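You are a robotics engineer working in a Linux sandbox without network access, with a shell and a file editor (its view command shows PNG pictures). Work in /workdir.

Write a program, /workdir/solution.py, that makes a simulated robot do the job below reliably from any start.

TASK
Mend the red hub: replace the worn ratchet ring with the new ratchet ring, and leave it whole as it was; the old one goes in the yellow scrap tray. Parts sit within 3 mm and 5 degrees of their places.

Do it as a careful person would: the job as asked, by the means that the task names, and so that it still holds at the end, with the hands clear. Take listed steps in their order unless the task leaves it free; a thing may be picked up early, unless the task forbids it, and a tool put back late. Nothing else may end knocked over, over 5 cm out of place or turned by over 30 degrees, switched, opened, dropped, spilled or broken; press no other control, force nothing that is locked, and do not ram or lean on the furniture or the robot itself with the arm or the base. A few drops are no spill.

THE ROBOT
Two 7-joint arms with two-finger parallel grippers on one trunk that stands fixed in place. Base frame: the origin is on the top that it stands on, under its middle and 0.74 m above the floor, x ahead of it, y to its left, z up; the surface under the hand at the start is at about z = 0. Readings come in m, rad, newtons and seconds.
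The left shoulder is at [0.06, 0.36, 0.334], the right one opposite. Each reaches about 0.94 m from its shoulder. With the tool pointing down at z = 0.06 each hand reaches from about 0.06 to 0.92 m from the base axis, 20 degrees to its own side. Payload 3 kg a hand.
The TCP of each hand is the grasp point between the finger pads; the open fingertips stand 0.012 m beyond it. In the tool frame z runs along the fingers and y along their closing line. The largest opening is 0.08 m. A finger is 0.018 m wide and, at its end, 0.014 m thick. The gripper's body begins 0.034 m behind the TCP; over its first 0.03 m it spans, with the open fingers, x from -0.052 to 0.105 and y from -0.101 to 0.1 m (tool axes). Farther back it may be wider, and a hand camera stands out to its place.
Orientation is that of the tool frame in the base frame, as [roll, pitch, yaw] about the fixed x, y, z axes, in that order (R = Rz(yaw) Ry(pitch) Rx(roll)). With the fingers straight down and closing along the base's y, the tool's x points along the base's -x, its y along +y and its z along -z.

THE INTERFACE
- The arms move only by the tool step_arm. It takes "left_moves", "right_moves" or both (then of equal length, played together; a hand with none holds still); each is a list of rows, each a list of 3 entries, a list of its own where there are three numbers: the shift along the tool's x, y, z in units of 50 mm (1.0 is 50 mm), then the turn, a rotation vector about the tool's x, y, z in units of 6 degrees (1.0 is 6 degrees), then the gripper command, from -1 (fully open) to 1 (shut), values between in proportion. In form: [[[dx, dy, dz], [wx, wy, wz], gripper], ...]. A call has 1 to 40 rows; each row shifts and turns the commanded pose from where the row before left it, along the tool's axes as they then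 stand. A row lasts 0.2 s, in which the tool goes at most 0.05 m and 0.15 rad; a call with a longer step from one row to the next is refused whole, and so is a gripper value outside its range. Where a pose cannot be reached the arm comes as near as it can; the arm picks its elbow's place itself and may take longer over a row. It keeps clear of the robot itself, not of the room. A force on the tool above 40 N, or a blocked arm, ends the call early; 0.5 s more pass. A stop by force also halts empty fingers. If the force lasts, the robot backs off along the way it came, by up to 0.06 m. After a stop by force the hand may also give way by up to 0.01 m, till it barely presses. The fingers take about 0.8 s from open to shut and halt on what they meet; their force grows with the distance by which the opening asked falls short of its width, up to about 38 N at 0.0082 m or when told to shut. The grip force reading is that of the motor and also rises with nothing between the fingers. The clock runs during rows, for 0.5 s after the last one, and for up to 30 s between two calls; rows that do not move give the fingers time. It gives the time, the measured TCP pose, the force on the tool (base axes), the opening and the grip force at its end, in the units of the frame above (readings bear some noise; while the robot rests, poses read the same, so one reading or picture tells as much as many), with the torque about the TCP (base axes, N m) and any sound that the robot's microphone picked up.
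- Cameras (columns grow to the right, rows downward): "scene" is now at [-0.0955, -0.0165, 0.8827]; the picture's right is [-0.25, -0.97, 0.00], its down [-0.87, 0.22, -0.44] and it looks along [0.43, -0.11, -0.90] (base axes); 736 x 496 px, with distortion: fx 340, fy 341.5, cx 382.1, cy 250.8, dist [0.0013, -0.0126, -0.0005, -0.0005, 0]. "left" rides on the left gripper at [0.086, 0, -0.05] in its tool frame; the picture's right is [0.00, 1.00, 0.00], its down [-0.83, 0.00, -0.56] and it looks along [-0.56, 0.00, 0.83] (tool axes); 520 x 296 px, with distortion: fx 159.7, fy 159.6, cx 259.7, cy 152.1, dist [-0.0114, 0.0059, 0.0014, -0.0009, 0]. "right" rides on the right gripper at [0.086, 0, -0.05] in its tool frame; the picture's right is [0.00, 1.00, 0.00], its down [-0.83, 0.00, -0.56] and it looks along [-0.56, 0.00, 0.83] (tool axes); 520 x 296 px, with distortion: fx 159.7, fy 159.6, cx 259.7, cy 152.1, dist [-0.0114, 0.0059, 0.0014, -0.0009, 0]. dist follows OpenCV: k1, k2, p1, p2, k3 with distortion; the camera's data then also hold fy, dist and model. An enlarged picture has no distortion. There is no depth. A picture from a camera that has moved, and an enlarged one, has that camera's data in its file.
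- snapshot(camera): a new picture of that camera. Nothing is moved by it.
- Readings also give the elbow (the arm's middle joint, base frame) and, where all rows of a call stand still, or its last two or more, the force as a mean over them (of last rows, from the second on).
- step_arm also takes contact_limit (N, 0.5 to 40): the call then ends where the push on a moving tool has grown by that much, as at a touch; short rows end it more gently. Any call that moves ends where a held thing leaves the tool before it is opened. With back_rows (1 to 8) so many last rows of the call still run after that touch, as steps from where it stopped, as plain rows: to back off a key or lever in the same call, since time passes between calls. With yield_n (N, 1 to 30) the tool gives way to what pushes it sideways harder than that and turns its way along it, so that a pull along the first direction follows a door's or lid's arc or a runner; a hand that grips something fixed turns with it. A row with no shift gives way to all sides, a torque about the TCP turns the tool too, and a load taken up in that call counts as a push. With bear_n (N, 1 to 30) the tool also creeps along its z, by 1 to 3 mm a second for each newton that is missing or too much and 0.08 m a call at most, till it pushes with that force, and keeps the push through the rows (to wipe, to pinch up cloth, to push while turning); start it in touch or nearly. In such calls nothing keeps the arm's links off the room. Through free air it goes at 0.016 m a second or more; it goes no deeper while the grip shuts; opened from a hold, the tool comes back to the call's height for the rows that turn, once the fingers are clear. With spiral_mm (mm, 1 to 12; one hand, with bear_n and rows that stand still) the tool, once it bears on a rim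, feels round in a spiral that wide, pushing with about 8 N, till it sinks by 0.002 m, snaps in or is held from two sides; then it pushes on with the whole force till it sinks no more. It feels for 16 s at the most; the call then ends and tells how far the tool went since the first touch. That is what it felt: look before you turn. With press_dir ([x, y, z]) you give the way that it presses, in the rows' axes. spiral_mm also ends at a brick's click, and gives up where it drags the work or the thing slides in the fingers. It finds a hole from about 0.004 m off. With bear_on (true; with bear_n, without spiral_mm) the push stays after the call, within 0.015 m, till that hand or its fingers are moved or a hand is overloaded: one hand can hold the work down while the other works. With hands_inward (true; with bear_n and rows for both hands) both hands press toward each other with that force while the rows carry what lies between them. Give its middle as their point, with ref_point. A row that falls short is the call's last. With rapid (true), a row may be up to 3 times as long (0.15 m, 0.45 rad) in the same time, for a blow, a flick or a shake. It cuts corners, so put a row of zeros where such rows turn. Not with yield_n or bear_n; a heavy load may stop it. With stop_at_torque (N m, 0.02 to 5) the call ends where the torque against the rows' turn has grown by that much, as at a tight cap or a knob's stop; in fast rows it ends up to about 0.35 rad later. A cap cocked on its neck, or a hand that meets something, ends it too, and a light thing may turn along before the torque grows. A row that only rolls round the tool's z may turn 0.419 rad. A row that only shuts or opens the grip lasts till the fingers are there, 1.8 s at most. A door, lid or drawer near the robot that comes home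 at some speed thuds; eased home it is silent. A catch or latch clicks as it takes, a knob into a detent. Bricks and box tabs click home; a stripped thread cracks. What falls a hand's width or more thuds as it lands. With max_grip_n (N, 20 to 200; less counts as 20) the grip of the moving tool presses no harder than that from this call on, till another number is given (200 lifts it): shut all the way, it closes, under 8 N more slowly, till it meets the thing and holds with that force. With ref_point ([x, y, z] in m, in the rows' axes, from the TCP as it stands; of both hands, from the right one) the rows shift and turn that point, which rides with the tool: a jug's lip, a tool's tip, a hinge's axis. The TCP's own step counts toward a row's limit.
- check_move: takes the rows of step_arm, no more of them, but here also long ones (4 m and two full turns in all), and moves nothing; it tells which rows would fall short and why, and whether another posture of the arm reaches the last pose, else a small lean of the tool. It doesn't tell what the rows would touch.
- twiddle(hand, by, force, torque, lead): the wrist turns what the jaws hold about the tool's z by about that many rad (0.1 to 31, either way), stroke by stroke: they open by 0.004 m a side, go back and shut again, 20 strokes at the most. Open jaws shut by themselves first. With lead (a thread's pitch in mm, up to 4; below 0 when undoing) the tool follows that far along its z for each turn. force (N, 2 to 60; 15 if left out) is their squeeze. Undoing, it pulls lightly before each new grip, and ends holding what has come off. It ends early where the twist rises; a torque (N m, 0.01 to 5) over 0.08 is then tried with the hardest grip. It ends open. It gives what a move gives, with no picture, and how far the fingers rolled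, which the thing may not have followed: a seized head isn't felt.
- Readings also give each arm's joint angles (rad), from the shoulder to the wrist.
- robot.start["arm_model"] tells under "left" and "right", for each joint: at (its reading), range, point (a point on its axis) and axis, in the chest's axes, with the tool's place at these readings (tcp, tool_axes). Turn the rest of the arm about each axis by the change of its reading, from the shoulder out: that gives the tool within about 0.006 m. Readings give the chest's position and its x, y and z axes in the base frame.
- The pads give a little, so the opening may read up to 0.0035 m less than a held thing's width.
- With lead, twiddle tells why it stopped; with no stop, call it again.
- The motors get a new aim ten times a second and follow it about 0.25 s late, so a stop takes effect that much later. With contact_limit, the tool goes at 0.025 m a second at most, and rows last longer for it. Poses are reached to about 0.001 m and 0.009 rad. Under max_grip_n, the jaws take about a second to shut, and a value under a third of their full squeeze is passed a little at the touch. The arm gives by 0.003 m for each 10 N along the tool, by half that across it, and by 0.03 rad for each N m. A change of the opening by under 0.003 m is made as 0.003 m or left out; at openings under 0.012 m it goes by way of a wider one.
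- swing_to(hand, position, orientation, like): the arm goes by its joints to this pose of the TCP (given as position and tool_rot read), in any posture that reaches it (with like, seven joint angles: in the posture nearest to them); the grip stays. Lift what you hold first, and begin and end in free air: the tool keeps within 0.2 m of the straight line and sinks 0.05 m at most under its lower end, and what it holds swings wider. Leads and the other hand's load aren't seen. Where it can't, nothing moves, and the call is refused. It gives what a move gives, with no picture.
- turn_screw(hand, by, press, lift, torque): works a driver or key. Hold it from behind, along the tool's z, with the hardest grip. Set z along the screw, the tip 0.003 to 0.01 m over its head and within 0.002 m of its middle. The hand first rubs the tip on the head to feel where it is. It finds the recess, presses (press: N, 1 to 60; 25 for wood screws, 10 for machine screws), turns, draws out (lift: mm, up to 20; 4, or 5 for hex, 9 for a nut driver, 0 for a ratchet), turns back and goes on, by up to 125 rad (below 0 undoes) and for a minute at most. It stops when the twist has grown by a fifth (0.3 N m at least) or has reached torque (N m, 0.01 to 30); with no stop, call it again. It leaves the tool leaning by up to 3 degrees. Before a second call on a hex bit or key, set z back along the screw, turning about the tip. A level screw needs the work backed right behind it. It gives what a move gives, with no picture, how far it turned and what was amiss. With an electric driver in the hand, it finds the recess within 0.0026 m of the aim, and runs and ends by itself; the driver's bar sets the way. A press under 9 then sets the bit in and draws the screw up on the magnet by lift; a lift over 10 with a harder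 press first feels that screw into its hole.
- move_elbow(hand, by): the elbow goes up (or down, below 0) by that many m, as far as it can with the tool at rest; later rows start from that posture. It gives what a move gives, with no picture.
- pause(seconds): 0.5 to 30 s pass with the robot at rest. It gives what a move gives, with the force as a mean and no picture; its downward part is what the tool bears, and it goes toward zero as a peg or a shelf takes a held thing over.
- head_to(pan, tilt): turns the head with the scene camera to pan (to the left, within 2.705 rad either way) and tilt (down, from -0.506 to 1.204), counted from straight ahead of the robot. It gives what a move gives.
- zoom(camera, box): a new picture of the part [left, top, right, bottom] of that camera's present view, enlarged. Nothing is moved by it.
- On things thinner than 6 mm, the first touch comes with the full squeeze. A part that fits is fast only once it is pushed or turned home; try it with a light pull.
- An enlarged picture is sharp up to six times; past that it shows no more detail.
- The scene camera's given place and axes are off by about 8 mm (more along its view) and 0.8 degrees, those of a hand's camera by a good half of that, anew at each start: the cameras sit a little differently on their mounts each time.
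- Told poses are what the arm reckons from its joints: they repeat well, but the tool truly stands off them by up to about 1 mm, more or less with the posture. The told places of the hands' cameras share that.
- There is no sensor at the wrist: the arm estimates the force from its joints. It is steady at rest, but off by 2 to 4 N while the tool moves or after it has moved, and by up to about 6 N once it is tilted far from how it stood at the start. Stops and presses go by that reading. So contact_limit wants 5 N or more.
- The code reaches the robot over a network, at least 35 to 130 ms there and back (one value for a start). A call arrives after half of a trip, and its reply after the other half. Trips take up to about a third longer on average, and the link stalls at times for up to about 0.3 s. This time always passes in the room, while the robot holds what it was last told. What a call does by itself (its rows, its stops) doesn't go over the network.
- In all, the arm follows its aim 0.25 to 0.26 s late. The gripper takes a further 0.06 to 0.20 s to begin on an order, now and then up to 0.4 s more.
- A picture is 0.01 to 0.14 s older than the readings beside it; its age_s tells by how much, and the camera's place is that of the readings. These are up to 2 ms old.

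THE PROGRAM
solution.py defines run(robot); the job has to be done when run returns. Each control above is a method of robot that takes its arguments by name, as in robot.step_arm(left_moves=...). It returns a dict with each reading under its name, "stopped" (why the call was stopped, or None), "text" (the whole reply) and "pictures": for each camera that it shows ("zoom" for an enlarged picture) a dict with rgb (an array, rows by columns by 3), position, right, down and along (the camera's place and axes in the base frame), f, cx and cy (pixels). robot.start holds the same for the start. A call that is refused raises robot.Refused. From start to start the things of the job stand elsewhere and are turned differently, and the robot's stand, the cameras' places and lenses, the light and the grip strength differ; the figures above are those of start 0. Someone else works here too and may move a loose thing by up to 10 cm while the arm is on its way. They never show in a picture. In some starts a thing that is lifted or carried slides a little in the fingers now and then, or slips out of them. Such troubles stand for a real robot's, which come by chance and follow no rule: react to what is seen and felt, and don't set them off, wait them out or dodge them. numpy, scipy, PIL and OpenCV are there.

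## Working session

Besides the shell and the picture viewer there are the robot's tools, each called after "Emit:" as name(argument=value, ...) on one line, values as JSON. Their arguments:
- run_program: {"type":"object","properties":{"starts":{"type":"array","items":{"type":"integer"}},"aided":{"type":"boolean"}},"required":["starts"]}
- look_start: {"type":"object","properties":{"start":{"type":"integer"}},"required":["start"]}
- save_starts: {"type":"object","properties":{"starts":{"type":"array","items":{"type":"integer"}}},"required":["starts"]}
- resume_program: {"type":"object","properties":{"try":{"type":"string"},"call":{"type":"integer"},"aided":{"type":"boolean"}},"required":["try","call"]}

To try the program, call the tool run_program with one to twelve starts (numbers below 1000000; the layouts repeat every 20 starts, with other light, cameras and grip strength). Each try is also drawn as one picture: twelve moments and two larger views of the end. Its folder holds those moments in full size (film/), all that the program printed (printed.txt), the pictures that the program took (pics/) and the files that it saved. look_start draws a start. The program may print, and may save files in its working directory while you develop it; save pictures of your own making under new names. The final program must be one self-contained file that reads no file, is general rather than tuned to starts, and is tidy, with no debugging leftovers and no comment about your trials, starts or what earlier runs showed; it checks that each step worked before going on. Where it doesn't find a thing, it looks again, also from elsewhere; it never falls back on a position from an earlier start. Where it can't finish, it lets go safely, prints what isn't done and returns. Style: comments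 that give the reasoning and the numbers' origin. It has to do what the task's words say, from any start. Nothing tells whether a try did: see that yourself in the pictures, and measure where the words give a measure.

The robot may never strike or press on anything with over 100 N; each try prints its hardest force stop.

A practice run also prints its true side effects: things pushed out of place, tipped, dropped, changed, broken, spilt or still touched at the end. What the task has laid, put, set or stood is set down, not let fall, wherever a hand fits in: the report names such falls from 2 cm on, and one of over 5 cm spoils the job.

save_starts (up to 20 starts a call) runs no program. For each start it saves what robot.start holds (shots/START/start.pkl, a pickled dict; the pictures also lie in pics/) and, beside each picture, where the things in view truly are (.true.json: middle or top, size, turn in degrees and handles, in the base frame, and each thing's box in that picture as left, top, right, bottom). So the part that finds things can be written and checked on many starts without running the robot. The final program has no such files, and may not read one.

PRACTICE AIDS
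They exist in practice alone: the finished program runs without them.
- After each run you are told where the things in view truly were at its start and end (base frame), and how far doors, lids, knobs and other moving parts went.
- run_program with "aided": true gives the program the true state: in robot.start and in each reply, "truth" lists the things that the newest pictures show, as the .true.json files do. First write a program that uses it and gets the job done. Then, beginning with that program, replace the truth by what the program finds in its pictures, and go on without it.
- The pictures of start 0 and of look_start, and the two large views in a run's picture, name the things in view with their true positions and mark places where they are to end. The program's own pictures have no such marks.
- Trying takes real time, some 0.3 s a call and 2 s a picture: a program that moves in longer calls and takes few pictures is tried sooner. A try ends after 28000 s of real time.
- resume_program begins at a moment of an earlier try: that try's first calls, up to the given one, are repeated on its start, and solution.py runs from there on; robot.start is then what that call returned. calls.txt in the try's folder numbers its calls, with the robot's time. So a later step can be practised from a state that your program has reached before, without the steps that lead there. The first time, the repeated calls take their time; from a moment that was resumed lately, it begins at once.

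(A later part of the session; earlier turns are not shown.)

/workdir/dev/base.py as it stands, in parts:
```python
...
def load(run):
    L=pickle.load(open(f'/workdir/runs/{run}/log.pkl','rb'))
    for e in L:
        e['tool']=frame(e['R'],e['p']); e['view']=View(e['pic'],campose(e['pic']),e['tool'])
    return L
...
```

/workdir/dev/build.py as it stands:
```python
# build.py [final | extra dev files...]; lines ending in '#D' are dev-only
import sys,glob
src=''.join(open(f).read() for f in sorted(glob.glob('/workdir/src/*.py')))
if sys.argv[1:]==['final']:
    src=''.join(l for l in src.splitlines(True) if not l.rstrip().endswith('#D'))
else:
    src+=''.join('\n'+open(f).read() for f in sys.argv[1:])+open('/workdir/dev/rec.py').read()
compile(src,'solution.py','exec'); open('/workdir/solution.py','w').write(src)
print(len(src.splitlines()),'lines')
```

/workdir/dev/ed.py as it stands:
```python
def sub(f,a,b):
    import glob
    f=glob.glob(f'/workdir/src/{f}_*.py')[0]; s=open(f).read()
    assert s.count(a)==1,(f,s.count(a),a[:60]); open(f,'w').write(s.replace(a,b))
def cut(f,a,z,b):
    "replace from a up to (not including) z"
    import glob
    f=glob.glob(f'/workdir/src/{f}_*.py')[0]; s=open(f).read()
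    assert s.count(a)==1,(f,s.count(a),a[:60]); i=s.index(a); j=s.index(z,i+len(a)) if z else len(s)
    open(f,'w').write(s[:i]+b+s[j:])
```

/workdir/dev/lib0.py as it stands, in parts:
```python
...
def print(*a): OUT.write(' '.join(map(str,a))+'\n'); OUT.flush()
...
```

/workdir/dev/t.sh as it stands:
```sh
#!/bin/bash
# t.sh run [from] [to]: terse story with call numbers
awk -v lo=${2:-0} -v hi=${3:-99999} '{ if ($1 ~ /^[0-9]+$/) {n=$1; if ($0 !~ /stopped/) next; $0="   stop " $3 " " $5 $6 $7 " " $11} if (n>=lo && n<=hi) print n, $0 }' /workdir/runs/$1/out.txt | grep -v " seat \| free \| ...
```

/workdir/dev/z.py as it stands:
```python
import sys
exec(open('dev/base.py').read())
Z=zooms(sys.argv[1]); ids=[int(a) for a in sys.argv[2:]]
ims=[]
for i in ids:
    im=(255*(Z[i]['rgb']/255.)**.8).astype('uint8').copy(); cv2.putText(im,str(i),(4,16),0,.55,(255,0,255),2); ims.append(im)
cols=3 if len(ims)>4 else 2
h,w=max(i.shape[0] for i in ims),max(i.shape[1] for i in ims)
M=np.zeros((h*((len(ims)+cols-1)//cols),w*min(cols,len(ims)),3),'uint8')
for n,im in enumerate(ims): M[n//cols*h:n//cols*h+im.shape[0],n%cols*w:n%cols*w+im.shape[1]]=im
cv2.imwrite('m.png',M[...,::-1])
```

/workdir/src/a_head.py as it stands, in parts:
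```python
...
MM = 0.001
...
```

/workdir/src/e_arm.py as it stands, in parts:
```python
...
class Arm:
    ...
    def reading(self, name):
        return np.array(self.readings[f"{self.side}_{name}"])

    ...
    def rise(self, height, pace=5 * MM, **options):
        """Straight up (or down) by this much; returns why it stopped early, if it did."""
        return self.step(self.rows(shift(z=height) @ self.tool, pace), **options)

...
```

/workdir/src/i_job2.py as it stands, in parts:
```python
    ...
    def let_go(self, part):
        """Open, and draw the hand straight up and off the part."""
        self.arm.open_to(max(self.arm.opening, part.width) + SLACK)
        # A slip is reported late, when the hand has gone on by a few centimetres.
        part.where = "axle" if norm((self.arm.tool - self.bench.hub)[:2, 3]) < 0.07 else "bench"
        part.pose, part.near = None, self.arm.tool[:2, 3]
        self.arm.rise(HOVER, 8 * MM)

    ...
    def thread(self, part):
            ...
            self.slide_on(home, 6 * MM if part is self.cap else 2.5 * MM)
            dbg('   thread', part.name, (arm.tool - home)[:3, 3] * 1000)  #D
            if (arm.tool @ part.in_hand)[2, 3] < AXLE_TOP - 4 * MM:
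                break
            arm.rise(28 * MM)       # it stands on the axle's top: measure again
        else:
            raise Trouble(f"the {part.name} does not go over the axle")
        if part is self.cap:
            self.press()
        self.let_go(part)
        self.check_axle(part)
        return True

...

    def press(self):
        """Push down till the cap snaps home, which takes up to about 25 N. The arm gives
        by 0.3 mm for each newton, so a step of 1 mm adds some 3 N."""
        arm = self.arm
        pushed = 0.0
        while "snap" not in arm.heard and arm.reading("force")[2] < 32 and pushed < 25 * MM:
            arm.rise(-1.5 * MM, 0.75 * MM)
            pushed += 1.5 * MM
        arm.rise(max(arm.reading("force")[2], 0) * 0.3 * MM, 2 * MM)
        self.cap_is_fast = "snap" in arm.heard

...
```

Emit:
run_program(starts=[35,33,34,37])

```text
start 35: the program ran to its end; ended at 881 s after 557 calls; force stops 0; side effects: none; picture: runs/021_start35/film.png
truly, at the start (base frame, m): new ratchet ring middle [0.222, -0.273, 0.005], turned 162.0 degrees; black freehub body middle [0.31, -0.265, 0.14], turned -90.0 degrees; axle end cap middle [0.31, -0.265, 0.168], turned -90.0 degrees; scrap top [0.42, -0.41, 0.004], turned -90.0 degrees; sprocket cluster middle [0.33, -0.656, 0.072], turned 90.0 degrees; twenty-one-tooth sprocket middle [0.332, -0.575, 0.054], turned 180.0 degrees; seventeen-tooth sprocket middle [0.331, -0.535, 0.046], turned 180.0 degrees; fifteen-tooth sprocket middle [0.33, -0.614, 0.042], turned -90.0 degrees; nineteen-tooth sprocket middle [0.332, -0.695, 0.05], turned 180.0 degrees; sprocket holder middle [0.33, -0.615, 0.019], turned -90.0 degrees; yellow scrap tray middle [0.42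, -0.41, 0.015], turned -90.0 degrees
truly, at the end (base frame, m): black freehub body middle [0.31, -0.265, 0.14], turned -76.0 degrees; axle end cap middle [0.31, -0.265, 0.168], turned -90.0 degrees; worn ratchet ring middle [0.42, -0.42, 0.009], turned -121.0 degrees; scrap top [0.42, -0.41, 0.004], turned -90.0 degrees
the part slipped out of the fingers
looking for the worn ring
the spring is no longer where it was
looking for the spring
The hub is mended, and the worn ring lies in the scrap tray.

start 33: the program ran to its end; ended at 643 s after 416 calls; force stops 0; side effects: none; picture: runs/021_start33/film.png
truly, at the start (base frame, m): new ratchet ring middle [0.21, -0.234, 0.005], turned -153.0 degrees; black freehub body middle [0.31, -0.215, 0.14], turned -90.0 degrees; axle end cap middle [0.31, -0.215, 0.168], turned -90.0 degrees; scrap top [0.42, -0.36, 0.004], turned -90.0 degrees; sprocket cluster middle [0.33, -0.606, 0.072], turned 90.0 degrees; twenty-one-tooth sprocket middle [0.332, -0.525, 0.054], turned 180.0 degrees; seventeen-tooth sprocket middle [0.331, -0.485, 0.046], turned 180.0 degrees; fifteen-tooth sprocket middle [0.33, -0.564, 0.042], turned -90.0 degrees; nineteen-tooth sprocket middle [0.332, -0.645, 0.05], turned 180.0 degrees; bike computer middle [0.49, 0.04, 0.009], turned -90.0 degrees; short silver riser middle [0.38, 0.04, 0.005], turned -90.0 degrees; sprocket holder middle [0.33, -0.565, 0.019], turned -90.0 degrees; hub service leaflet middle [0.613, -0.245, 0.133], turned -97.0 degrees; grey arm pad middle [0.39, 0.127, 0.011], turned -90.0 degrees; yellow scrap tray middle [0.42, -0.36, 0.015], turned -90.0 degrees
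truly, at the end (base frame, m): black freehub body middle [0.31, -0.215, 0.14], turned -90.0 degrees; axle end cap middle [0.31, -0.215, 0.168], turned -31.0 degrees; worn ratchet ring middle [0.419, -0.357, 0.009], turned 90.0 degrees; scrap top [0.42, -0.36, 0.004], turned -90.0 degrees
the end cap is no longer where it was
looking for the end cap
The hub is mended, and the worn ring lies in the scrap tray.

start 34: the program ran to its end; ended at 535 s after 358 calls; force stops 0; side effects: none; picture: runs/021_start34/film.png
truly, at the start (base frame, m): new ratchet ring middle [0.374, -0.043, 0.005], turned 1.0 degrees; black freehub body middle [0.31, -0.115, 0.14], turned -90.0 degrees; axle end cap middle [0.31, -0.115, 0.168], turned -90.0 degrees; scrap top [0.42, -0.26, 0.004], turned -90.0 degrees; hub service leaflet middle [0.635, -0.131, 0.133], turned -89.0 degrees; sprocket cluster middle [0.33, -0.506, 0.072], turned 90.0 degrees; twenty-one-tooth sprocket middle [0.332, -0.425, 0.054], turned 180.0 degrees; bike computer middle [0.49, 0.14, 0.009], turned -90.0 degrees; seventeen-tooth sprocket middle [0.331, -0.385, 0.046], turned 180.0 degrees; fifteen-tooth sprocket middle [0.33, -0.465, 0.042], turned -90.0 degrees; short silver riser middle [0.38, 0.14, 0.005], turned -90.0 degrees; nineteen-tooth sprocket middle [0.332, -0.545, 0.05], turned 180.0 degrees; grey arm pad middle [0.39, 0.227, 0.011], turned -90.0 degrees; sprocket holder middle [0.33, -0.465, 0.019], turned -90.0 degrees
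truly, at the end (base frame, m): new ratchet ring middle [0.31, -0.116, 0.124], turned 117.0 degrees; black freehub body middle [0.31, -0.115, 0.14], turned -90.0 degrees; axle end cap middle [0.31, -0.115, 0.168], turned -91.0 degrees; worn ratchet ring middle [0.416, -0.26, 0.009], turned -90.0 degrees; scrap top [0.42, -0.261, 0.004], turned -90.0 degrees
The hub is mended, and the worn ring lies in the scrap tray.

start 37: the program ran to its end; ended at 867 s after 589 calls; force stops 0; side effects: none; picture: runs/021_start37/film.png
truly, at the start (base frame, m): new ratchet ring middle [0.205, -0.152, 0.005], turned 124.0 degrees; black freehub body middle [0.31, -0.265, 0.14], turned -90.0 degrees; axle end cap middle [0.31, -0.265, 0.168], turned -90.0 degrees; scrap top [0.42, -0.41, 0.004], turned -90.0 degrees; seventeen-tooth sprocket middle [0.331, -0.535, 0.046], turned 180.0 degrees; bike computer middle [0.49, -0.01, 0.009], turned -90.0 degrees; twenty-one-tooth sprocket middle [0.332, -0.575, 0.054], turned 180.0 degrees; sprocket cluster middle [0.33, -0.656, 0.072], turned 90.0 degrees; fifteen-tooth sprocket middle [0.33, -0.614, 0.042], turned -90.0 degrees; grey arm pad middle [0.39, 0.077, 0.011], turned -90.0 degrees
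truly, at the end (base frame, m): black freehub body middle [0.31, -0.265, 0.14], turned -91.0 degrees; axle end cap middle [0.31, -0.265, 0.168], turned -105.0 degrees; worn ratchet ring middle [0.42, -0.42, 0.009], turned -165.0 degrees; scrap top [0.42, -0.41, 0.004], turned -90.0 degrees
the part slipped out of the fingers
looking for the new ring
the part slipped out of the fingers
looking for the spring
The hub is mended, and the worn ring lies in the scrap tray.
```

```bash
cd /workdir && X=zzz dev/t.sh 021_start35 | awk '$1>=200' | grep -v "shows.* 0\.[6-9]" | head -60; echo; X=zzz dev/t.sh 021_start33 | awk '$1>=270'| grep -v "shows.* 0\.[6-9]"; grep -h " free " runs/021*/out.txt | sort -k3 -n | head -5; grep -c REFUSED runs/021*/out.txt
```

```text
228 likely worn ring (0.224,-0.112)0.68 (0.324,-0.148)0.15 (0.284,-0.112)0.14 (0.280,-0.160)0.06 (0.256,-0.012)0.06
244 grip worn ring right [0.220 -0.112 0.016 ] [15. 15.]
283 down worn ring right [0.417 -0.421 0.019] [15. 0.]
301 stop r [0.418,-0.421,0.023] 0.028
327 grip new ring left [0.218 -0.272 0.014] [0. 0.]
336 teeth 0.000 0.746
349 thread new ring [0.203 0.280 0.291 ]
354 grip spring left [0.373 -0.127 0.013] [0.087 0. ]
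367 shows spring 0.037 1 [0.363 -0.134 0. ] 0.089
367 ## the spring is no longer where it was
394 likely spring (0.456,-0.136)0.78 (0.324,-0.148)0.44 (0.284,-0.112)0.30 (0.280,-0.160)0.23 (0.428,-0.196)0.16
405 grip spring left [0.457 -0.134 0.012] [0. 0.]
433 thread spring [-0.294 0.365 0.882]
438 grip body left [0.297 -0.137 0.024] [0.257 0. ]
463 thread body [-0.094 0.091 0.89 ]
468 grip cap left [0.412 -0.182 0.015 ] [0.025 0. ]
488 stop l [0.31,-0.265,0.182] 0.021
489 thread cap [0.213 0.069 2.088]
513 stop l [0.310,-0.265,0.190] 0
551 ## The hub is mended, and the worn ring lies in the scrap tray.
557 ## cpu 68.19 calls 558

271 thread spring [0.192 -0.27 0.982]
276 grip body left [0.409 -0.127 0.024 ] [0.029 0. ]
296 thread body [-0.209 -0.268 1.114]
301 grip cap left [0.339 -0.088 0.014] [0.027 0. ]
312 shows cap 0.012 1 [0.349 -0.089 -0.000] 0.028
312 ## the cap is no longer where it was
346 likely cap (0.284,-0.080)0.69 (0.428,0.124)0.11 (0.304,0.076)0.11 (0.380,0.044)0.10 (0.560,-0.212)0.09
360 grip cap left [0.280 -0.076 0.015] [0. 0.]
385 thread cap [0.116 -0.230 2.681]
401 ## The hub is mended, and the worn ring lies in the scrap tray.
416 ## cpu 42.37 calls 417
   free 84 1
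   free 84 1
   free 84 1
   free 86 1
   free 90 1
runs/021_start33/out.txt:0
runs/021_start34/out.txt:0
runs/021_start35/out.txt:0
runs/021_start37/out.txt:0
```

```bash
cd /workdir && awk '/^  483 /,/^  532 /' runs/021_start35/out.txt | cut -c1-125 | sed 's/\[[-0-9., ]*\] *\(heard.*\|stop.*\)\?$/\1/'; grep -c "heard: snap" runs/02[1]*/out.txt runs/01[4-9]*/out.txt | tr '\n' ' '
```

```text
  483 zoom
   in hand [ 0.1657 -0.0348 -0.0627] 
   shows end cap 0.7204 0.7725 [ 0.309  -0.2655  0.1986] 0.06941
  484 step_ l 779.1 [0.311, -0.265, 0.2129] [1.0, 1.5, 1.7] 0.0211 
  485 step_ l 781.1 [0.3098, -0.2651, 0.2009] [0.4, 1.2, -0.1] 0.0211 
  486 step_ l 782.8 [0.31, -0.2646, 0.1919] [0.9, 0.2, 1.7] 0.0211 
  487 step_ l 783.8 [0.31, -0.2656, 0.1876] [1.3, 0.0, 1.7] 0.0211 
  488 step_ l 786 [0.31, -0.2656, 0.1822] [0.6, 2.6, 1.3] 0.0211 stopped in row 7 (left hand): the force o
  489 step_ l 787.6 [0.3101, -0.2651, 0.1761] [1.8, 1.0, 3.6] 0.0211 
   thread end cap 
  490 step_ l 788.9 [0.3102, -0.2652, 0.176] [1.5, 2.1, 6.4] 0.0211 
  491 step_ l 790.1 [0.3102, -0.2654, 0.176] [1.2, 2.4, 8.8] 0.0211 
  492 step_ l 791.3 [0.3103, -0.2655, 0.1758] [0.5, 4.1, 12.1] 0.0211 
  493 step_ l 792.5 [0.3105, -0.2655, 0.1757] [0.3, 5.1, 14.1] 0.0211 
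  494 step_ l 793.8 [0.3105, -0.2655, 0.1756] [-0.1, 6.4, 16.3] 0.0211 
  495 step_ l 795 [0.3105, -0.2653, 0.1754] [-1.1, 8.3, 19.4] 0.0211 
  496 step_ l 796.3 [0.3108, -0.2656, 0.1742] [-1.1, 8.8, 20.4] 0.0211 
  497 step_ l 797.5 [0.3107, -0.2654, 0.1731] [-1.2, 9.4, 22.4] 0.0211 
  498 step_ l 798.7 [0.3106, -0.2656, 0.1725] [-0.9, 9.7, 22.5] 0.0211 
  499 step_ l 800 [0.3106, -0.2656, 0.1725] [-1.7, 11.8, 26.1] 0.0211 
  500 step_ l 801.2 [0.3106, -0.2656, 0.1725] [-2.2, 12.7, 27.9] 0.0211 
  501 step_ l 802.4 [0.3106, -0.2656, 0.1725] [-2.7, 14.5, 31.6] 0.0211 
  502 step_ l 803.6 [0.3106, -0.2656, 0.1725] [-2.8, 15.2, 33.4] 0.0211 
  503 step_ l 805.4 [0.3106, -0.2656, 0.1725] [0.3, 6.1, 14.7] 0.0211 
  504 step_ l 806.8 [0.3103, -0.2655, 0.1726] [0.5, 0.0, 1.5] 0.0341 
  505 step_ l 808.7 [0.3089, -0.2653, 0.2106] [0.6, -0.9, 1.2] 0.0341 
  506 step_ l 809.5 [0.3089, -0.2652, 0.2201] [0.7, 1.6, 0.1] 0.0341 
  507 swing l 810.4 [0.3099, -0.2655, 0.2199] [1.6, 1.1, 0.4] 0.0341 
  508 zoom
   seat end cap 
   shows end cap 0.7517 0.9323 [ 0.3105 -0.2654  0.1616] 0.03853
  509 swing l 811.4 [0.3098, -0.2655, 0.2199] [1.5, 1.0, 0.3] 0.0341 
  510 step_ l 812.6 [0.3098, -0.2655, 0.2199] [1.6, 1.3, 0.4] 0 
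  511 step_ l 815.4 [0.3099, -0.2652, 0.1981] [0.9, 1.1, 3.4] 0 
  512 step_ l 817 [0.31, -0.2653, 0.1904] [0.6, 1.9, 0.7] 0 
  513 step_ l 818.4 [0.3101, -0.2655, 0.1903] [-0.1, 1.9, 1.6] 0 stopped in row 3 (left hand): the force o
  514 step_ l 819.6 [0.3101, -0.2656, 0.1902] [0.1, 1.7, 3.4] 0 
  515 step_ l 820.8 [0.3102, -0.2657, 0.1902] [-0.6, 3.7, 7.2] 0 
  516 step_ l 822 [0.3103, -0.2657, 0.1902] [-0.8, 4.3, 9.1] 0 
  517 step_ l 823.3 [0.3102, -0.2657, 0.1901] [-1.6, 6.1, 12.8] 0 
  518 step_ l 824.7 [0.3103, -0.2658, 0.1901] [-2.0, 6.7, 14.7] 0 
  519 step_ l 825.9 [0.3103, -0.2657, 0.19] [-1.9, 5.6, 17.3] 0 
  520 step_ l 827.1 [0.3103, -0.2657, 0.19] [-2.5, 6.4, 19.3] 0 
  521 step_ l 828.4 [0.3104, -0.2657, 0.1898] [-2.6, 7.0, 22.4] 0 heard: snap
  522 step_ l 829.9 [0.3107, -0.2659, 0.1891] [0.3, 1.2, 9.1] 0 
  523 step_ l 831.3 [0.3101, -0.2651, 0.2046] [-0.5, 0.8, 0.4] 0 
  524 step_ l 833.3 [0.3101, -0.2652, 0.2045] [-0.2, 0.5, 0.3] 0.08 
  525 step_ l 834.1 [0.3101, -0.2658, 0.2208] [1.7, 1.0, -0.3] 0.08 
  526 swing l 835 [0.31, -0.2658, 0.2205] [1.7, 1.0, 0.0] 0.08 
  527 zoom
   seat end cap 
   shows end cap 0.7503 0.9068 [ 0.3105 -0.2652  0.1604] 0.1294
  528 step_ l 838 [0.3098, -0.2657, 0.4191] [1.1, 1.8, 0.3] 0.08 
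  529 swing l 839.3 [0.341, -0.1897, 0.446] [0.6, 0.8, -0.7] 0.08 
  530 swing l 840.5 [0.3577, -0.1091, 0.4586] [1.0, 1.4, 0.1] 0.08 
  531 swing l 841.7 [0.3602, -0.0278, 0.4587] [0.1, -0.4, -0.1] 0.08 
  532 swing l 843 [0.3504, 0.0499, 0.446] [1.7, 0.0, 1.2] 0.08 
runs/021_start33/out.txt:1 runs/021_start34/out.txt:1 runs/021_start35/out.txt:1 runs/021_start37/out.txt:1 runs/014_start10/out.txt:1 runs/014_start4/out.txt:0 runs/014_start5/out.txt:0 runs/014_start7/out.txt:1 runs/014_start8/out.txt:0 runs/014_start9/out.txt:1 runs/015_start17/out.txt:0 runs/015_start4/out.txt:1 runs/015_start5/out.txt:0 runs/015_start8/out.txt:1 runs/016_start12/out.txt:0 runs/016_start17/out.txt:0 runs/016_start18/out.txt:0 runs/016_start19/out.txt:0 runs/017_start100/out.txt:1 runs/017_start101/out.txt:0 runs/017_start102/out.txt:0 runs/017_start103/out.txt:1 runs/017_start104/out.txt:0 runs/017_start105/out.txt:0 runs/017_start106/out.txt:0 runs/017_start107/out.txt:0 runs/019_start35/out.txt:0 runs/019_start37/out.txt:0 
```

```bash
cd /workdir && for d in runs/01[3-9]* runs/021*; do [ -f $d/out.txt ] && echo "$(basename $d) $(grep -B1 'heard: snap' $d/out.txt | grep step_ | sed 's/.*\] \[\(.*\)\] 0.*\[.*/\1/' | awk -F, '{printf "%s", $3}') | $(grep -h 'mended\|Not done' $d/printed.txt | head -1 | cut -c1-70)"; done; grep -h -o "heard: [a-z ,]*" runs/*/out.txt | sort | uniq -c
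```

```text
013_start0  16.5 16.2 | The hub is mended, and the worn ring lies in the scrap tray.
013_start1  12.5 11.2 | The hub is mended, and the worn ring lies in the scrap tray.
013_start2  20.0 21.3 | The hub is mended, and the worn ring lies in the scrap tray.
013_start3  16.1 16.1 | The hub is mended, and the worn ring lies in the scrap tray.
014_start10  15.8 16.8 | The hub is mended, and the worn ring lies in the scrap tray.
014_start4  | Not done: there is no place for the spring.
014_start5  | Not done: the new ring did not get to the hub.
014_start7  20.3 20.3 | The hub is mended, and the worn ring lies in the scrap tray.
014_start8  | Not done: there is no place for the worn ring.
014_start9  -0.2 -1.4 | The hub is mended, and the worn ring lies in the scrap tray.
015_start17  | Not done: the right arm has met something on its way.
015_start4  15.0 15.8 | Not done: the left arm cannot get out of the way.
015_start5  | Not done: the end cap lies where no hand can grip it.
015_start8  17.9 18.7 | Not done: the left arm cannot get out of the way.
016_start12  | Not done: the left arm cannot get out of the way.
016_start17  | Not done: the left arm cannot get out of the way.
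016_start18  | Not done: the spring lies where no hand can grip it.
016_start19  | Not done: the left arm cannot get out of the way.
017_start100  16.8 17.8 | The hub is mended, and the worn ring lies in the scrap tray.
017_start101  | Not done: the spring lies where no hand can grip it.
017_start102  | Not done: the end cap did not get to the hub.
017_start103  16.6 19.4 | The hub is mended, and the worn ring lies in the scrap tray.
017_start104  | Not done: the end cap lies where no hand can grip it.
017_start105  | Not done: the spring lies where no hand can grip it.
017_start106  | Not done: the arm cannot get over the bench.
017_start107  | Not done: the arm cannot get over the hub.
019_start35  | Not done: the new ring has to go on the hub.
019_start37  | Not done: the end cap has to go on the hub.
021_start33  13.4 15.7 | The hub is mended, and the worn ring lies in the scrap tray.
021_start34  10.4 13.5 | The hub is mended, and the worn ring lies in the scrap tray.
021_start35  19.3 22.4 | The hub is mended, and the worn ring lies in the scrap tray.
021_start37  21.8 23.4 | The hub is mended, and the worn ring lies in the scrap tray.
     44 heard: pop
     16 heard: snap
     43 heard: thud
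      6 heard: thud, thud
      1 heard: thud, thud, thud, thud
```

```bash
cd /workdir && python3 - <<'E'
exec(open('dev/ed.py').read())
sub('i','''    def press(self):
        """Push down till the cap snaps home, which takes up to about 25 N. The arm gives
        by 0.3 mm for each newton, so a step of 1 mm adds some 3 N."""
''','''    def press(self, most):
        """Push down till the cap snaps home, which takes up to about 25 N. The arm gives
        by 0.3 mm for each newton, so a step of 1.5 mm adds 5 N at the most."""
''')
sub('i','''arm.reading("force")[2] < 32 and pushed < 25 * MM''','''arm.reading("force")[2] < most and pushed < 30 * MM''')
sub('i','''            self.press()
        self.let_go(part)''','''            self.press(27)      # with more, it would only slide up between the pads
        self.let_go(part)''')
sub('i','''        self.press()
        arm.rise(20 * MM)''','''        self.press(35)          # the robot itself stops at 40 N
        arm.rise(20 * MM)''')
E
python3 dev/build.py
```

```text
1918 lines
```

Emit:
run_program(starts=[38,39,20,21,22,23,24,26])

```text
start 38: the program ran to its end; ended at 504 s after 342 calls; force stops 0; side effects: none; picture: runs/022_start38/film.png
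truly, at the start (base frame, m): new ratchet ring middle [0.142, 0.15, 0.005], turned 126.0 degrees; black freehub body middle [0.31, 0.035, 0.14], turned -90.0 degrees; axle end cap middle [0.31, 0.035, 0.168], turned -90.0 degrees; scrap top [0.42, -0.11, 0.004], turned -90.0 degrees; hub service leaflet middle [0.604, -0.002, 0.133], turned -94.0 degrees; bike computer middle [0.49, 0.29, 0.009], turned -90.0 degrees; cassette leaflet middle [0.634, -0.505, 0.133], turned -90.0 degrees; short silver riser middle [0.38, 0.29, 0.005], turned -90.0 degrees
truly, at the end (base frame, m): black freehub body middle [0.31, 0.035, 0.14], turned -90.0 degrees; axle end cap middle [0.31, 0.035, 0.168], turned -90.0 degrees; worn ratchet ring middle [0.417, -0.107, 0.009], turned -90.0 degrees; scrap top [0.42, -0.11, 0.004], turned -90.0 degrees
The hub is mended, and the worn ring lies in the scrap tray.

start 39: the program ran to its end; ended at 466 s after 332 calls; force stops 0; side effects: none; picture: runs/022_start39/film.png
truly, at the start (base frame, m): new ratchet ring middle [0.264, 0.143, 0.005], turned -145.0 degrees; black freehub body middle [0.26, -0.015, 0.14], turned -90.0 degrees; axle end cap middle [0.26, -0.015, 0.168], turned -90.0 degrees; scrap top [0.37, -0.16, 0.004], turned -90.0 degrees; hub service leaflet middle [0.574, -0.019, 0.133], turned -90.0 degrees; yellow scrap tray middle [0.37, -0.16, 0.015], turned -90.0 degrees; seventeen-tooth sprocket middle [0.281, -0.285, 0.046], turned 180.0 degrees; twenty-one-tooth sprocket middle [0.282, -0.325, 0.054], turned 180.0 degrees; bike computer middle [0.44, 0.24, 0.009], turned -90.0 degrees; sprocket cluster middle [0.28, -0.406, 0.072], turned 90.0 degrees; fifteen-tooth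 sprocket middle [0.28, -0.365, 0.042], turned -90.0 degrees; cassette leaflet middle [0.583, -0.555, 0.133], turned -90.0 degrees; short silver riser middle [0.33, 0.24, 0.005], turned -90.0 degrees
truly, at the end (base frame, m): black freehub body middle [0.26, -0.015, 0.14], turned -90.0 degrees; axle end cap middle [0.26, -0.015, 0.168], turned -102.0 degrees; worn ratchet ring middle [0.369, -0.16, 0.009], turned -85.0 degrees; scrap top [0.37, -0.16, 0.004], turned -90.0 degrees
The hub is mended, and the worn ring lies in the scrap tray.

start 20: the program ran to its end; ended at 516 s after 375 calls; force stops 1, the hardest at 40 N; side effects: none; picture: runs/022_start20/film.png
truly, at the start (base frame, m): new ratchet ring middle [0.217, -0.186, 0.005], turned -24.0 degrees; black freehub body middle [0.31, -0.165, 0.14], turned -90.0 degrees; axle end cap middle [0.31, -0.165, 0.168], turned -90.0 degrees; scrap top [0.42, -0.31, 0.004], turned -90.0 degrees; sprocket cluster middle [0.33, -0.556, 0.072], turned 90.0 degrees; twenty-one-tooth sprocket middle [0.332, -0.475, 0.054], turned 180.0 degrees; seventeen-tooth sprocket middle [0.331, -0.435, 0.046], turned 180.0 degrees; fifteen-tooth sprocket middle [0.33, -0.514, 0.042], turned -90.0 degrees; hub service leaflet middle [0.611, -0.221, 0.133], turned -85.0 degrees; nineteen-tooth sprocket middle [0.332, -0.595, 0.05], turned 180.0 degrees; sprocket holder middle [0.33, -0.515, 0.019], turned -90.0 degrees; yellow scrap tray middle [0.42, -0.31, 0.015], turned -90.0 degrees; bike computer middle [0.49, 0.09, 0.009], turned -90.0 degrees
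truly, at the end (base frame, m): black freehub body middle [0.31, -0.165, 0.14], turned -89.0 degrees; axle end cap middle [0.31, -0.165, 0.168], turned -92.0 degrees; worn ratchet ring middle [0.42, -0.312, 0.009], turned -90.0 degrees; scrap top [0.42, -0.31, 0.004], turned -90.0 degrees
The hub is mended, and the worn ring lies in the scrap tray.

start 21: the program ran to its end; ended at 499 s after 348 calls; force stops 0; side effects: none; picture: runs/022_start21/film.png
truly, at the start (base frame, m): new ratchet ring middle [0.362, -0.123, 0.005], turned 10.0 degrees; black freehub body middle [0.26, -0.215, 0.14], turned -90.0 degrees; axle end cap middle [0.26, -0.215, 0.168], turned -90.0 degrees; scrap top [0.37, -0.36, 0.004], turned -90.0 degrees; hub service leaflet middle [0.564, -0.238, 0.133], turned -98.0 degrees; bike computer middle [0.44, 0.04, 0.009], turned -90.0 degrees; twenty-one-tooth sprocket middle [0.282, -0.525, 0.054], turned 180.0 degrees; sprocket cluster middle [0.28, -0.606, 0.072], turned 90.0 degrees; seventeen-tooth sprocket middle [0.281, -0.485, 0.046], turned 180.0 degrees; fifteen-tooth sprocket middle [0.28, -0.564, 0.042], turned -90.0 degrees; short silver riser middle [0.33, 0.04, 0.005], turned -90.0 degrees; nineteen-tooth sprocket middle [0.282, -0.645, 0.05], turned 180.0 degrees
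truly, at the end (base frame, m): black freehub body middle [0.26, -0.215, 0.14], turned -90.0 degrees; axle end cap middle [0.26, -0.215, 0.168], turned 31.0 degrees; worn ratchet ring middle [0.369, -0.355, 0.009], turned -90.0 degrees; scrap top [0.37, -0.36, 0.004], turned -90.0 degrees
The hub is mended, and the worn ring lies in the scrap tray.

start 22: the program ran to its end; ended at 533 s after 392 calls; force stops 0; side effects: none; picture: runs/022_start22/film.png
truly, at the start (base frame, m): new ratchet ring middle [0.433, 0.129, 0.005], turned -129.0 degrees; black freehub body middle [0.31, 0.035, 0.14], turned -90.0 degrees; axle end cap middle [0.31, 0.035, 0.168], turned -90.0 degrees; scrap top [0.42, -0.11, 0.004], turned -90.0 degrees; bike computer middle [0.49, 0.29, 0.009], turned -90.0 degrees; hub service leaflet middle [0.625, -0.04, 0.133], turned -91.0 degrees; cassette leaflet middle [0.634, -0.505, 0.133], turned -90.0 degrees
truly, at the end (base frame, m): black freehub body middle [0.31, 0.035, 0.14], turned -90.0 degrees; axle end cap middle [0.31, 0.035, 0.168], turned -90.0 degrees; worn ratchet ring middle [0.416, -0.108, 0.009], turned -90.0 degrees; scrap top [0.42, -0.11, 0.004], turned -90.0 degrees
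The hub is mended, and the worn ring lies in the scrap tray.

start 23: the program ran to its end; ended at 1066 s after 695 calls; force stops 0; side effects: none; picture: runs/022_start23/film.png
truly, at the start (base frame, m): new ratchet ring middle [0.218, -0.089, 0.005], turned -163.0 degrees; black freehub body middle [0.31, -0.215, 0.14], turned -90.0 degrees; axle end cap middle [0.31, -0.215, 0.168], turned -90.0 degrees; scrap top [0.42, -0.36, 0.004], turned -90.0 degrees; hub service leaflet middle [0.636, -0.233, 0.133], turned -91.0 degrees; bike computer middle [0.49, 0.04, 0.009], turned -90.0 degrees; short silver riser middle [0.38, 0.04, 0.005], turned -90.0 degrees; twenty-one-tooth sprocket middle [0.332, -0.525, 0.054], turned 180.0 degrees; seventeen-tooth sprocket middle [0.331, -0.485, 0.046], turned 180.0 degrees; sprocket cluster middle [0.33, -0.606, 0.072], turned 90.0 degrees; fifteen-tooth sprocket middle [0.33, -0.564, 0.042], turned -90.0 degrees; grey arm pad middle [0.39, 0.127, 0.011], turned -90.0 degrees; nineteen-tooth sprocket middle [0.332, -0.645, 0.05], turned 180.0 degrees; tall red riser middle [0.26, 0.04, 0.01], turned -90.0 degrees; yellow scrap tray middle [0.42, -0.36, 0.015], turned -90.0 degrees; sprocket holder middle [0.33, -0.565, 0.019], turned -90.0 degrees
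truly, at the end (base frame, m): black freehub body middle [0.31, -0.215, 0.14], turned -140.0 degrees; axle end cap middle [0.31, -0.215, 0.168], turned 149.0 degrees; worn ratchet ring middle [0.413, -0.336, 0.009], turned -143.0 degrees; scrap top [0.42, -0.36, 0.004], turned -90.0 degrees
the part slipped out of the fingers
looking for the freehub body
the part slipped out of the fingers
looking for the freehub body
looking for the freehub body
the part slipped out of the fingers
looking for the freehub body
The hub is mended, and the worn ring lies in the scrap tray.

start 24: the program ran to its end; ended at 538 s after 350 calls; force stops 0; side effects: none; picture: runs/022_start24/film.png
truly, at the start (base frame, m): new ratchet ring middle [0.403, -0.209, 0.005], turned -114.0 degrees; black freehub body middle [0.26, -0.215, 0.14], turned -90.0 degrees; axle end cap middle [0.26, -0.215, 0.168], turned -90.0 degrees; scrap top [0.37, -0.36, 0.004], turned -90.0 degrees; hub service leaflet middle [0.56, -0.235, 0.133], turned -84.0 degrees; twenty-one-tooth sprocket middle [0.282, -0.525, 0.054], turned 180.0 degrees; seventeen-tooth sprocket middle [0.281, -0.485, 0.046], turned 180.0 degrees; sprocket cluster middle [0.28, -0.606, 0.072], turned 90.0 degrees; fifteen-tooth sprocket middle [0.28, -0.564, 0.042], turned -90.0 degrees; yellow scrap tray middle [0.37, -0.36, 0.015], turned -90.0 degrees; bike computer middle [0.44, 0.04, 0.009], turned -90.0 degrees; nineteen-tooth sprocket middle [0.282, -0.645, 0.05], turned 180.0 degrees
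truly, at the end (base frame, m): new ratchet ring middle [0.26, -0.215, 0.124], turned -115.0 degrees; black freehub body middle [0.26, -0.215, 0.14], turned -90.0 degrees; axle end cap middle [0.26, -0.215, 0.168], turned -90.0 degrees; worn ratchet ring middle [0.367, -0.357, 0.009], turned -90.0 degrees; scrap top [0.37, -0.36, 0.004], turned -90.0 degrees
The hub is mended, and the worn ring lies in the scrap tray.

start 26: the program ran to its end; ended at 619 s after 431 calls; force stops 0; side effects: none; picture: runs/022_start26/film.png
truly, at the start (base frame, m): new ratchet ring middle [0.161, -0.097, 0.005], turned -36.0 degrees; black freehub body middle [0.31, -0.215, 0.14], turned -90.0 degrees; axle end cap middle [0.31, -0.215, 0.168], turned -90.0 degrees; scrap top [0.42, -0.36, 0.004], turned -90.0 degrees; sprocket cluster middle [0.33, -0.606, 0.072], turned 90.0 degrees; twenty-one-tooth sprocket middle [0.332, -0.525, 0.054], turned 180.0 degrees; fifteen-tooth sprocket middle [0.33, -0.564, 0.042], turned -90.0 degrees; seventeen-tooth sprocket middle [0.331, -0.485, 0.046], turned 180.0 degrees; nineteen-tooth sprocket middle [0.332, -0.645, 0.05], turned 180.0 degrees; bike computer middle [0.49, 0.04, 0.009], turned -90.0 degrees; sprocket holder middle [0.33, -0.565, 0.019], turned -90.0 degrees; hub service leaflet middle [0.623, -0.261, 0.133], turned -86.0 degrees; short silver riser middle [0.38, 0.04, 0.005], turned -90.0 degrees; grey arm pad middle [0.39, 0.127, 0.011], turned -90.0 degrees; yellow scrap tray middle [0.42, -0.36, 0.015], turned -90.0 degrees; tall red riser middle [0.26, 0.04, 0.01], turned -90.0 degrees
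truly, at the end (base frame, m): black freehub body middle [0.31, -0.215, 0.14], turned -76.0 degrees; axle end cap middle [0.31, -0.215, 0.168], turned 15.0 degrees; worn ratchet ring middle [0.413, -0.337, 0.009], turned -135.0 degrees; scrap top [0.42, -0.36, 0.004], turned -90.0 degrees
the part slipped out of the fingers
looking for the spring
The hub is mended, and the worn ring lies in the scrap tray.
```

```bash
cd /workdir && n=$(grep -n "40 N\|above 40\|stopped" runs/022_start20/out.txt | grep -v "changed by" | head -1 | cut -d: -f1); sed -n "$((n-32)),$((n+14))p" runs/022_start20/out.txt | cut -c1-150 | sed 's/\[[-0-9., ]*\] *\(heard.*\|stop.*\)\?$/\1/'; X=zzz dev/t.sh 022_start23 | grep -v "shows.* 0\.[6-9][0-9]* [01]" | sed -n 5,70p
```

```text
   identify 2 0.80/0 0.30/90 0.72/8
   shows new ring 0.7952 0.918 [ 0.2168 -0.187  -0.    ] 0.1355
   teeth 0.00047 0.8219
  94 swing l 118.4 [0.2701, -0.1453, 0.2208] [-2.3, 1.9, 1.8] 0.0798 
  95 swing l 120.3 [0.3093, -0.1658, 0.2195] [0.4, 1.8, 0.8] 0.0798 
  96 zoom
   seat end cap 
   shows end cap 0.7691 0.9382 [ 0.3098 -0.1654  0.1603] 0.1845
   grip end cap left [ 0.3098 -0.1654  0.1752] 
  97 swing l 121.3 [0.3094, -0.1657, 0.2196] [0.5, 1.8, 0.8] 0.0798 
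  99 step_ l 122.7 [0.3094, -0.1657, 0.2195] [0.4, 1.8, 0.8] 0.0339 
  100 step_ l 126.7 [0.3096, -0.1656, 0.1874] [0.0, -0.8, 1.2] 0.0339 
  101 step_ l 128.5 [0.3095, -0.1656, 0.179] [1.4, -0.8, 1.4] 0.0339 
  102 step_ l 129.5 [0.3096, -0.1656, 0.1752] [-0.3, -0.4, 1.9] 0.0339 
  103 step_ l 130.7 [0.3096, -0.1657, 0.1753] [-0.4, -0.6, 2.0] 0.021 
  104 step_ l 132.8 [0.3105, -0.1653, 0.1888] [-0.7, 1.4, 0.1] 0.021 heard: pop
  105 step_ l 134.2 [0.3101, -0.1653, 0.206] [0.0, -1.0, -0.8] 0.021 
   down end cap left [ 0.3198 -0.0362  0.0151] 
  106 step_ l 135.8 [0.3099, -0.1652, 0.2256] [-0.1, 1.2, -1.4] 0.021 
  107 swing l 137 [0.3194, -0.1013, 0.2277] [-0.3, 0.9, -1.1] 0.021 
  108 swing l 138.3 [0.3198, -0.0365, 0.2248] [-1.6, 0.5, -1.1] 0.021 
  110 step_ l 139.9 [0.3195, -0.0355, 0.1016] [-1.5, 1.0, 0.5] 0.021 
  112 step_ l 143.6 [0.3192, -0.0357, 0.0715] [-0.2, -0.6, 0.8] 0.021 
  113 step_ l 145 [0.3201, -0.0367, 0.0648] [0.2, 2.7, 1.3] 0.021 
  114 step_ l 146.2 [0.3202, -0.0353, 0.0605] [-0.6, 0.7, 2.3] 0.021 
  115 zoom
   free 96 1
  116 zoom
   in hand [0.0518 0.0337 1.3717] 
   shows end cap 0.6259 0.7622 [ 0.3203 -0.0353  0.044 ] 0.6953
  117 step_ l 151.2 [0.3198, -0.0356, 0.0237] [0.8, -0.4, 2.2] 0.021 
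  118 step_ l 152.5 [0.3201, -0.0361, 0.0176] [0.6, 1.2, 0.9] 0.021 
  119 step_ l 153.7 [0.3197, -0.036, 0.0167] [-1.1, 1.7, 0.0] 0.021 stopped in row 3 (left hand): the force on the tool passed its
  120 step_ l 154.4 [0.3196, -0.036, 0.0177] [-1.1, 2.2, -1.6] 0.021 
  121 step_ l 155.6 [0.3196, -0.036, 0.0176] [-1.1, 2.3, -1.4] 0.0339 
  122 step_ l 157.4 [0.3197, -0.0354, 0.0626] [0.9, 2.0, 0.2] 0.0339 
  123 zoom
   shows end cap 0.7141 0.8669 [ 0.3242 -0.0395 -0.    ] 0.03056
  124 step_ l 159.6 [0.3193, -0.0358, 0.2198] [0.4, 0.3, -1.1] 0.0339 
  125 swing l 160.8 [0.3183, -0.1015, 0.2221] [-0.8, 1.6, -0.6] 0.0339 
  126 swing l 162 [0.3095, -0.1656, 0.2193] [0.8, 2.1, -0.9] 0.0339 
  127 zoom
   seat freehub body 
   shows freehub body 0.7844 0.6645 [ 0.3095 -0.1654  0.1198] 0.1918
   grip freehub body left [ 0.3095 -0.1654  0.1442] 
  128 swing l 162.9 [0.3095, -0.1658, 0.2194] [0.9, 1.6, -0.6] 0.0339 
  130 step_ l 164 [0.3095, -0.1658, 0.2194] [1.0, 1.6, -0.5] 0.0469 
130 grip body left [0.309 -0.215 0.144] [0. 0.]
139 down body left [0.336 -0.087 0.024] [0. 0.]
144 stop l [0.336,-0.087,0.139] 0
180 likely body (0.332,-0.092)0.39 (0.344,-0.120)0.13 (0.420,-0.196)0.08 (0.280,-0.184)0.07 (0.364,-0.096)0.05
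199 grip spring left [0.309 -0.215 0.142] [0. 0.]
208 down spring left [0.404 -0.124 0.013] [0. 0.]
218 stop l [0.404,-0.124,0.014] 0.024
225 shows worn ring 0.589 0.902 [0.309 -0.215 0.120] 0.280
225 grip worn ring left [0.309 -0.215 0.134] [0. 0.]
234 down worn ring left [0.412 -0.336 0.019] [0. 0.]
243 shows worn ring 0.513 0.845 [0.411 -0.335 0.046] 2.632
246 stop l [0.412,-0.336,0.023] 0.028
256 grip new ring left [0.217 -0.089 0.014] [0. 0.]
266 teeth 0.001 0.781
276 shows new ring 0.520 0.956 [0.309 -0.215 0.198] 0.173
280 stop l [0.31,-0.216,0.145] 0.029
281 thread new ring [0.053 -0.477 0.794 ]
286 shows new ring 0.558 0.656 [0.309 -0.215 0.120] 0.031
286 grip spring left [0.404 -0.123 0.013] [0.017 0. ]
306 thread spring [-0.379 0.004 1.234 ]
311 grip body left [0.335 -0.091 0.024] [0. 0.]
330 stop l [0.328,-0.140,0.223] 0
367 likely body (0.280,-0.060)0.43 (0.280,-0.092)0.17 (0.424,-0.200)0.08 (0.404,-0.316)0.08 (0.280,-0.188)0.08
382 grip body left [0.281 -0.067 0.017] [0. 0.]
399 down body left [0.335 -0.088 0.015] [0. 0.]
409 shows body 0.514 0.899 [0.336 -0.087 0.083 ] 179.4
412 stop l [0.335,-0.088,0.017] 0.034
416 shows body 0.573 0.939 [0.334 -0.089 0.038] 179.3
416 grip body left [0.344 -0.087 0.023] [27. 62.341]
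425 shows body 0.593 0.904 [0.333 -0.088 0.038] 179.3
432 down body left [0.430 -0.107 0.030] [62.341 0. ]
444 shows body 0.51 0.629 [0.426 -0.091 0.067] 91.75
448 stop l [0.430,-0.108,0.029] 0.033
452 shows body 0.456 0.646 [0.422 -0.093 0.020] 92.14
452 grip body left [0.428 -0.118 0.022 ] [18. 62.135]
475 down body left [0.337 -0.086 0.030] [62.135 0. ]
492 stop l [0.338,-0.086,0.032] 0.033
530 likely body (0.336,-0.088)0.41 (0.336,-0.120)0.11 (0.364,-0.100)0.08 (0.424,-0.200)0.08 (0.288,0.012)0.07
543 grip body left [0.336 -0.087 0.024] [0. 0.]
558 stop l [0.335,-0.087,0.222] 0
594 likely body (0.344,-0.104)0.37 (0.368,-0.124)0.10 (0.332,-0.132)0.08 (0.424,-0.200)0.07 (0.404,-0.316)0.07
607 grip body left [0.344 -0.102 0.024] [0. 0.]
632 thread body [0.200 -0.297 0.810]
637 grip cap left [0.436 -0.184 0.015 ] [0.019 0. ]
659 thread cap [-0.223 -0.550 2.585]
680 ## The hub is mended, and the worn ring lies in the scrap tray.
695 ## cpu 110.4 calls 696
```

```bash
cd /workdir && python3 - <<'E'
import pickle
L=pickle.load(open('runs/022_start20/log.pkl','rb'))
print(L[119][1]); print([l for l in L[119][2]['text'].split('\n') if not l.startswith(('right','chest','head'))])
E
python3 dev/z.py 022_start20 116 123; grep -h "passed its" runs/0[12]*/out.txt | cut -c1-100
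```

```text
{'left_moves': [[[-0.00037269226333791483, 0.0002826637630914952, 0.028777705003685018], [0.014683014255627912, 0.0056977727787087306, -0.01015314127237728], 1.0], [[-0.0003901866817701549, 0.00032650632944331015, 0.02877700907973995], [0.01468301425562792, 0.005697772778708733, -0.010153141272377444], 1.0], [[-0.00040772726618065747, 0.0003703291406753628, 0.02877623530639844], [0.014683014255627916, 0.005697772778708715, -0.010153141272377594], 1.0]], 'contact_limit': 6}
['time: 153.7', 'left_position: [0.3197, -0.036, 0.0167]', 'left_tool_rot: [3.136, 0.01, -2.365]', 'left_force: [-1.1, 1.7, 0.0]', 'left_torque: [-0.19, -0.03, 0.09]', 'left_opening: 0.021', 'left_grip_force: 36.2', 'left_joint angles: [1.023, 0.471, -0.026, 2.435, 0.009, 0.243, 1.768]', 'left_elbow: [0.1749, 0.176, 0.5777]', "left joints allow a turn about the tool's z of: [6.283, -1.047]", 'stops so far: 1, the hardest at 40 N', 'stopped in row 3 (left hand): the force on the tool passed its limit at 40 N (the readings are from after the stop); the commanded pose is now the measured one']
  222 step_ l 308.2 [0.4065, -0.2079, 0.0664] [1.0, -0.8, -1.2] 0.029 [1.08, 0.7, -0.03] stopped in 
  532 swing r 745.3 [0.6453, -0.3537, 0.5122] [-6.6, -0.4, 2.7] 0.0416 [-0.01, 0.1, 0.02] stopped (r
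  583 swing r 821.5 [0.6454, -0.3557, 0.5129] [0.2, 1.2, -0.4] 0.0416 [-0.05, 0.09, 0.06] stopped (r
  635 swing r 896 [0.6447, -0.3571, 0.5118] [-0.6, 1.1, 0.5] 0.0416 [-0.04, 0.1, 0.04] stopped (righ
  685 swing r 970 [0.6445, -0.3529, 0.5126] [-0.6, 0.5, 1.8] 0.0416 [-0.05, 0.1, 0.07] stopped (righ
  736 swing r 1046 [0.6448, -0.3559, 0.5119] [-1.3, -0.6, -1.4] 0.0416 [-0.04, 0.09, 0.05] stopped (
  119 step_ l 153.7 [0.3197, -0.036, 0.0167] [-1.1, 1.7, 0.0] 0.021 [1.02, 0.47, -0.03] stopped in r
```

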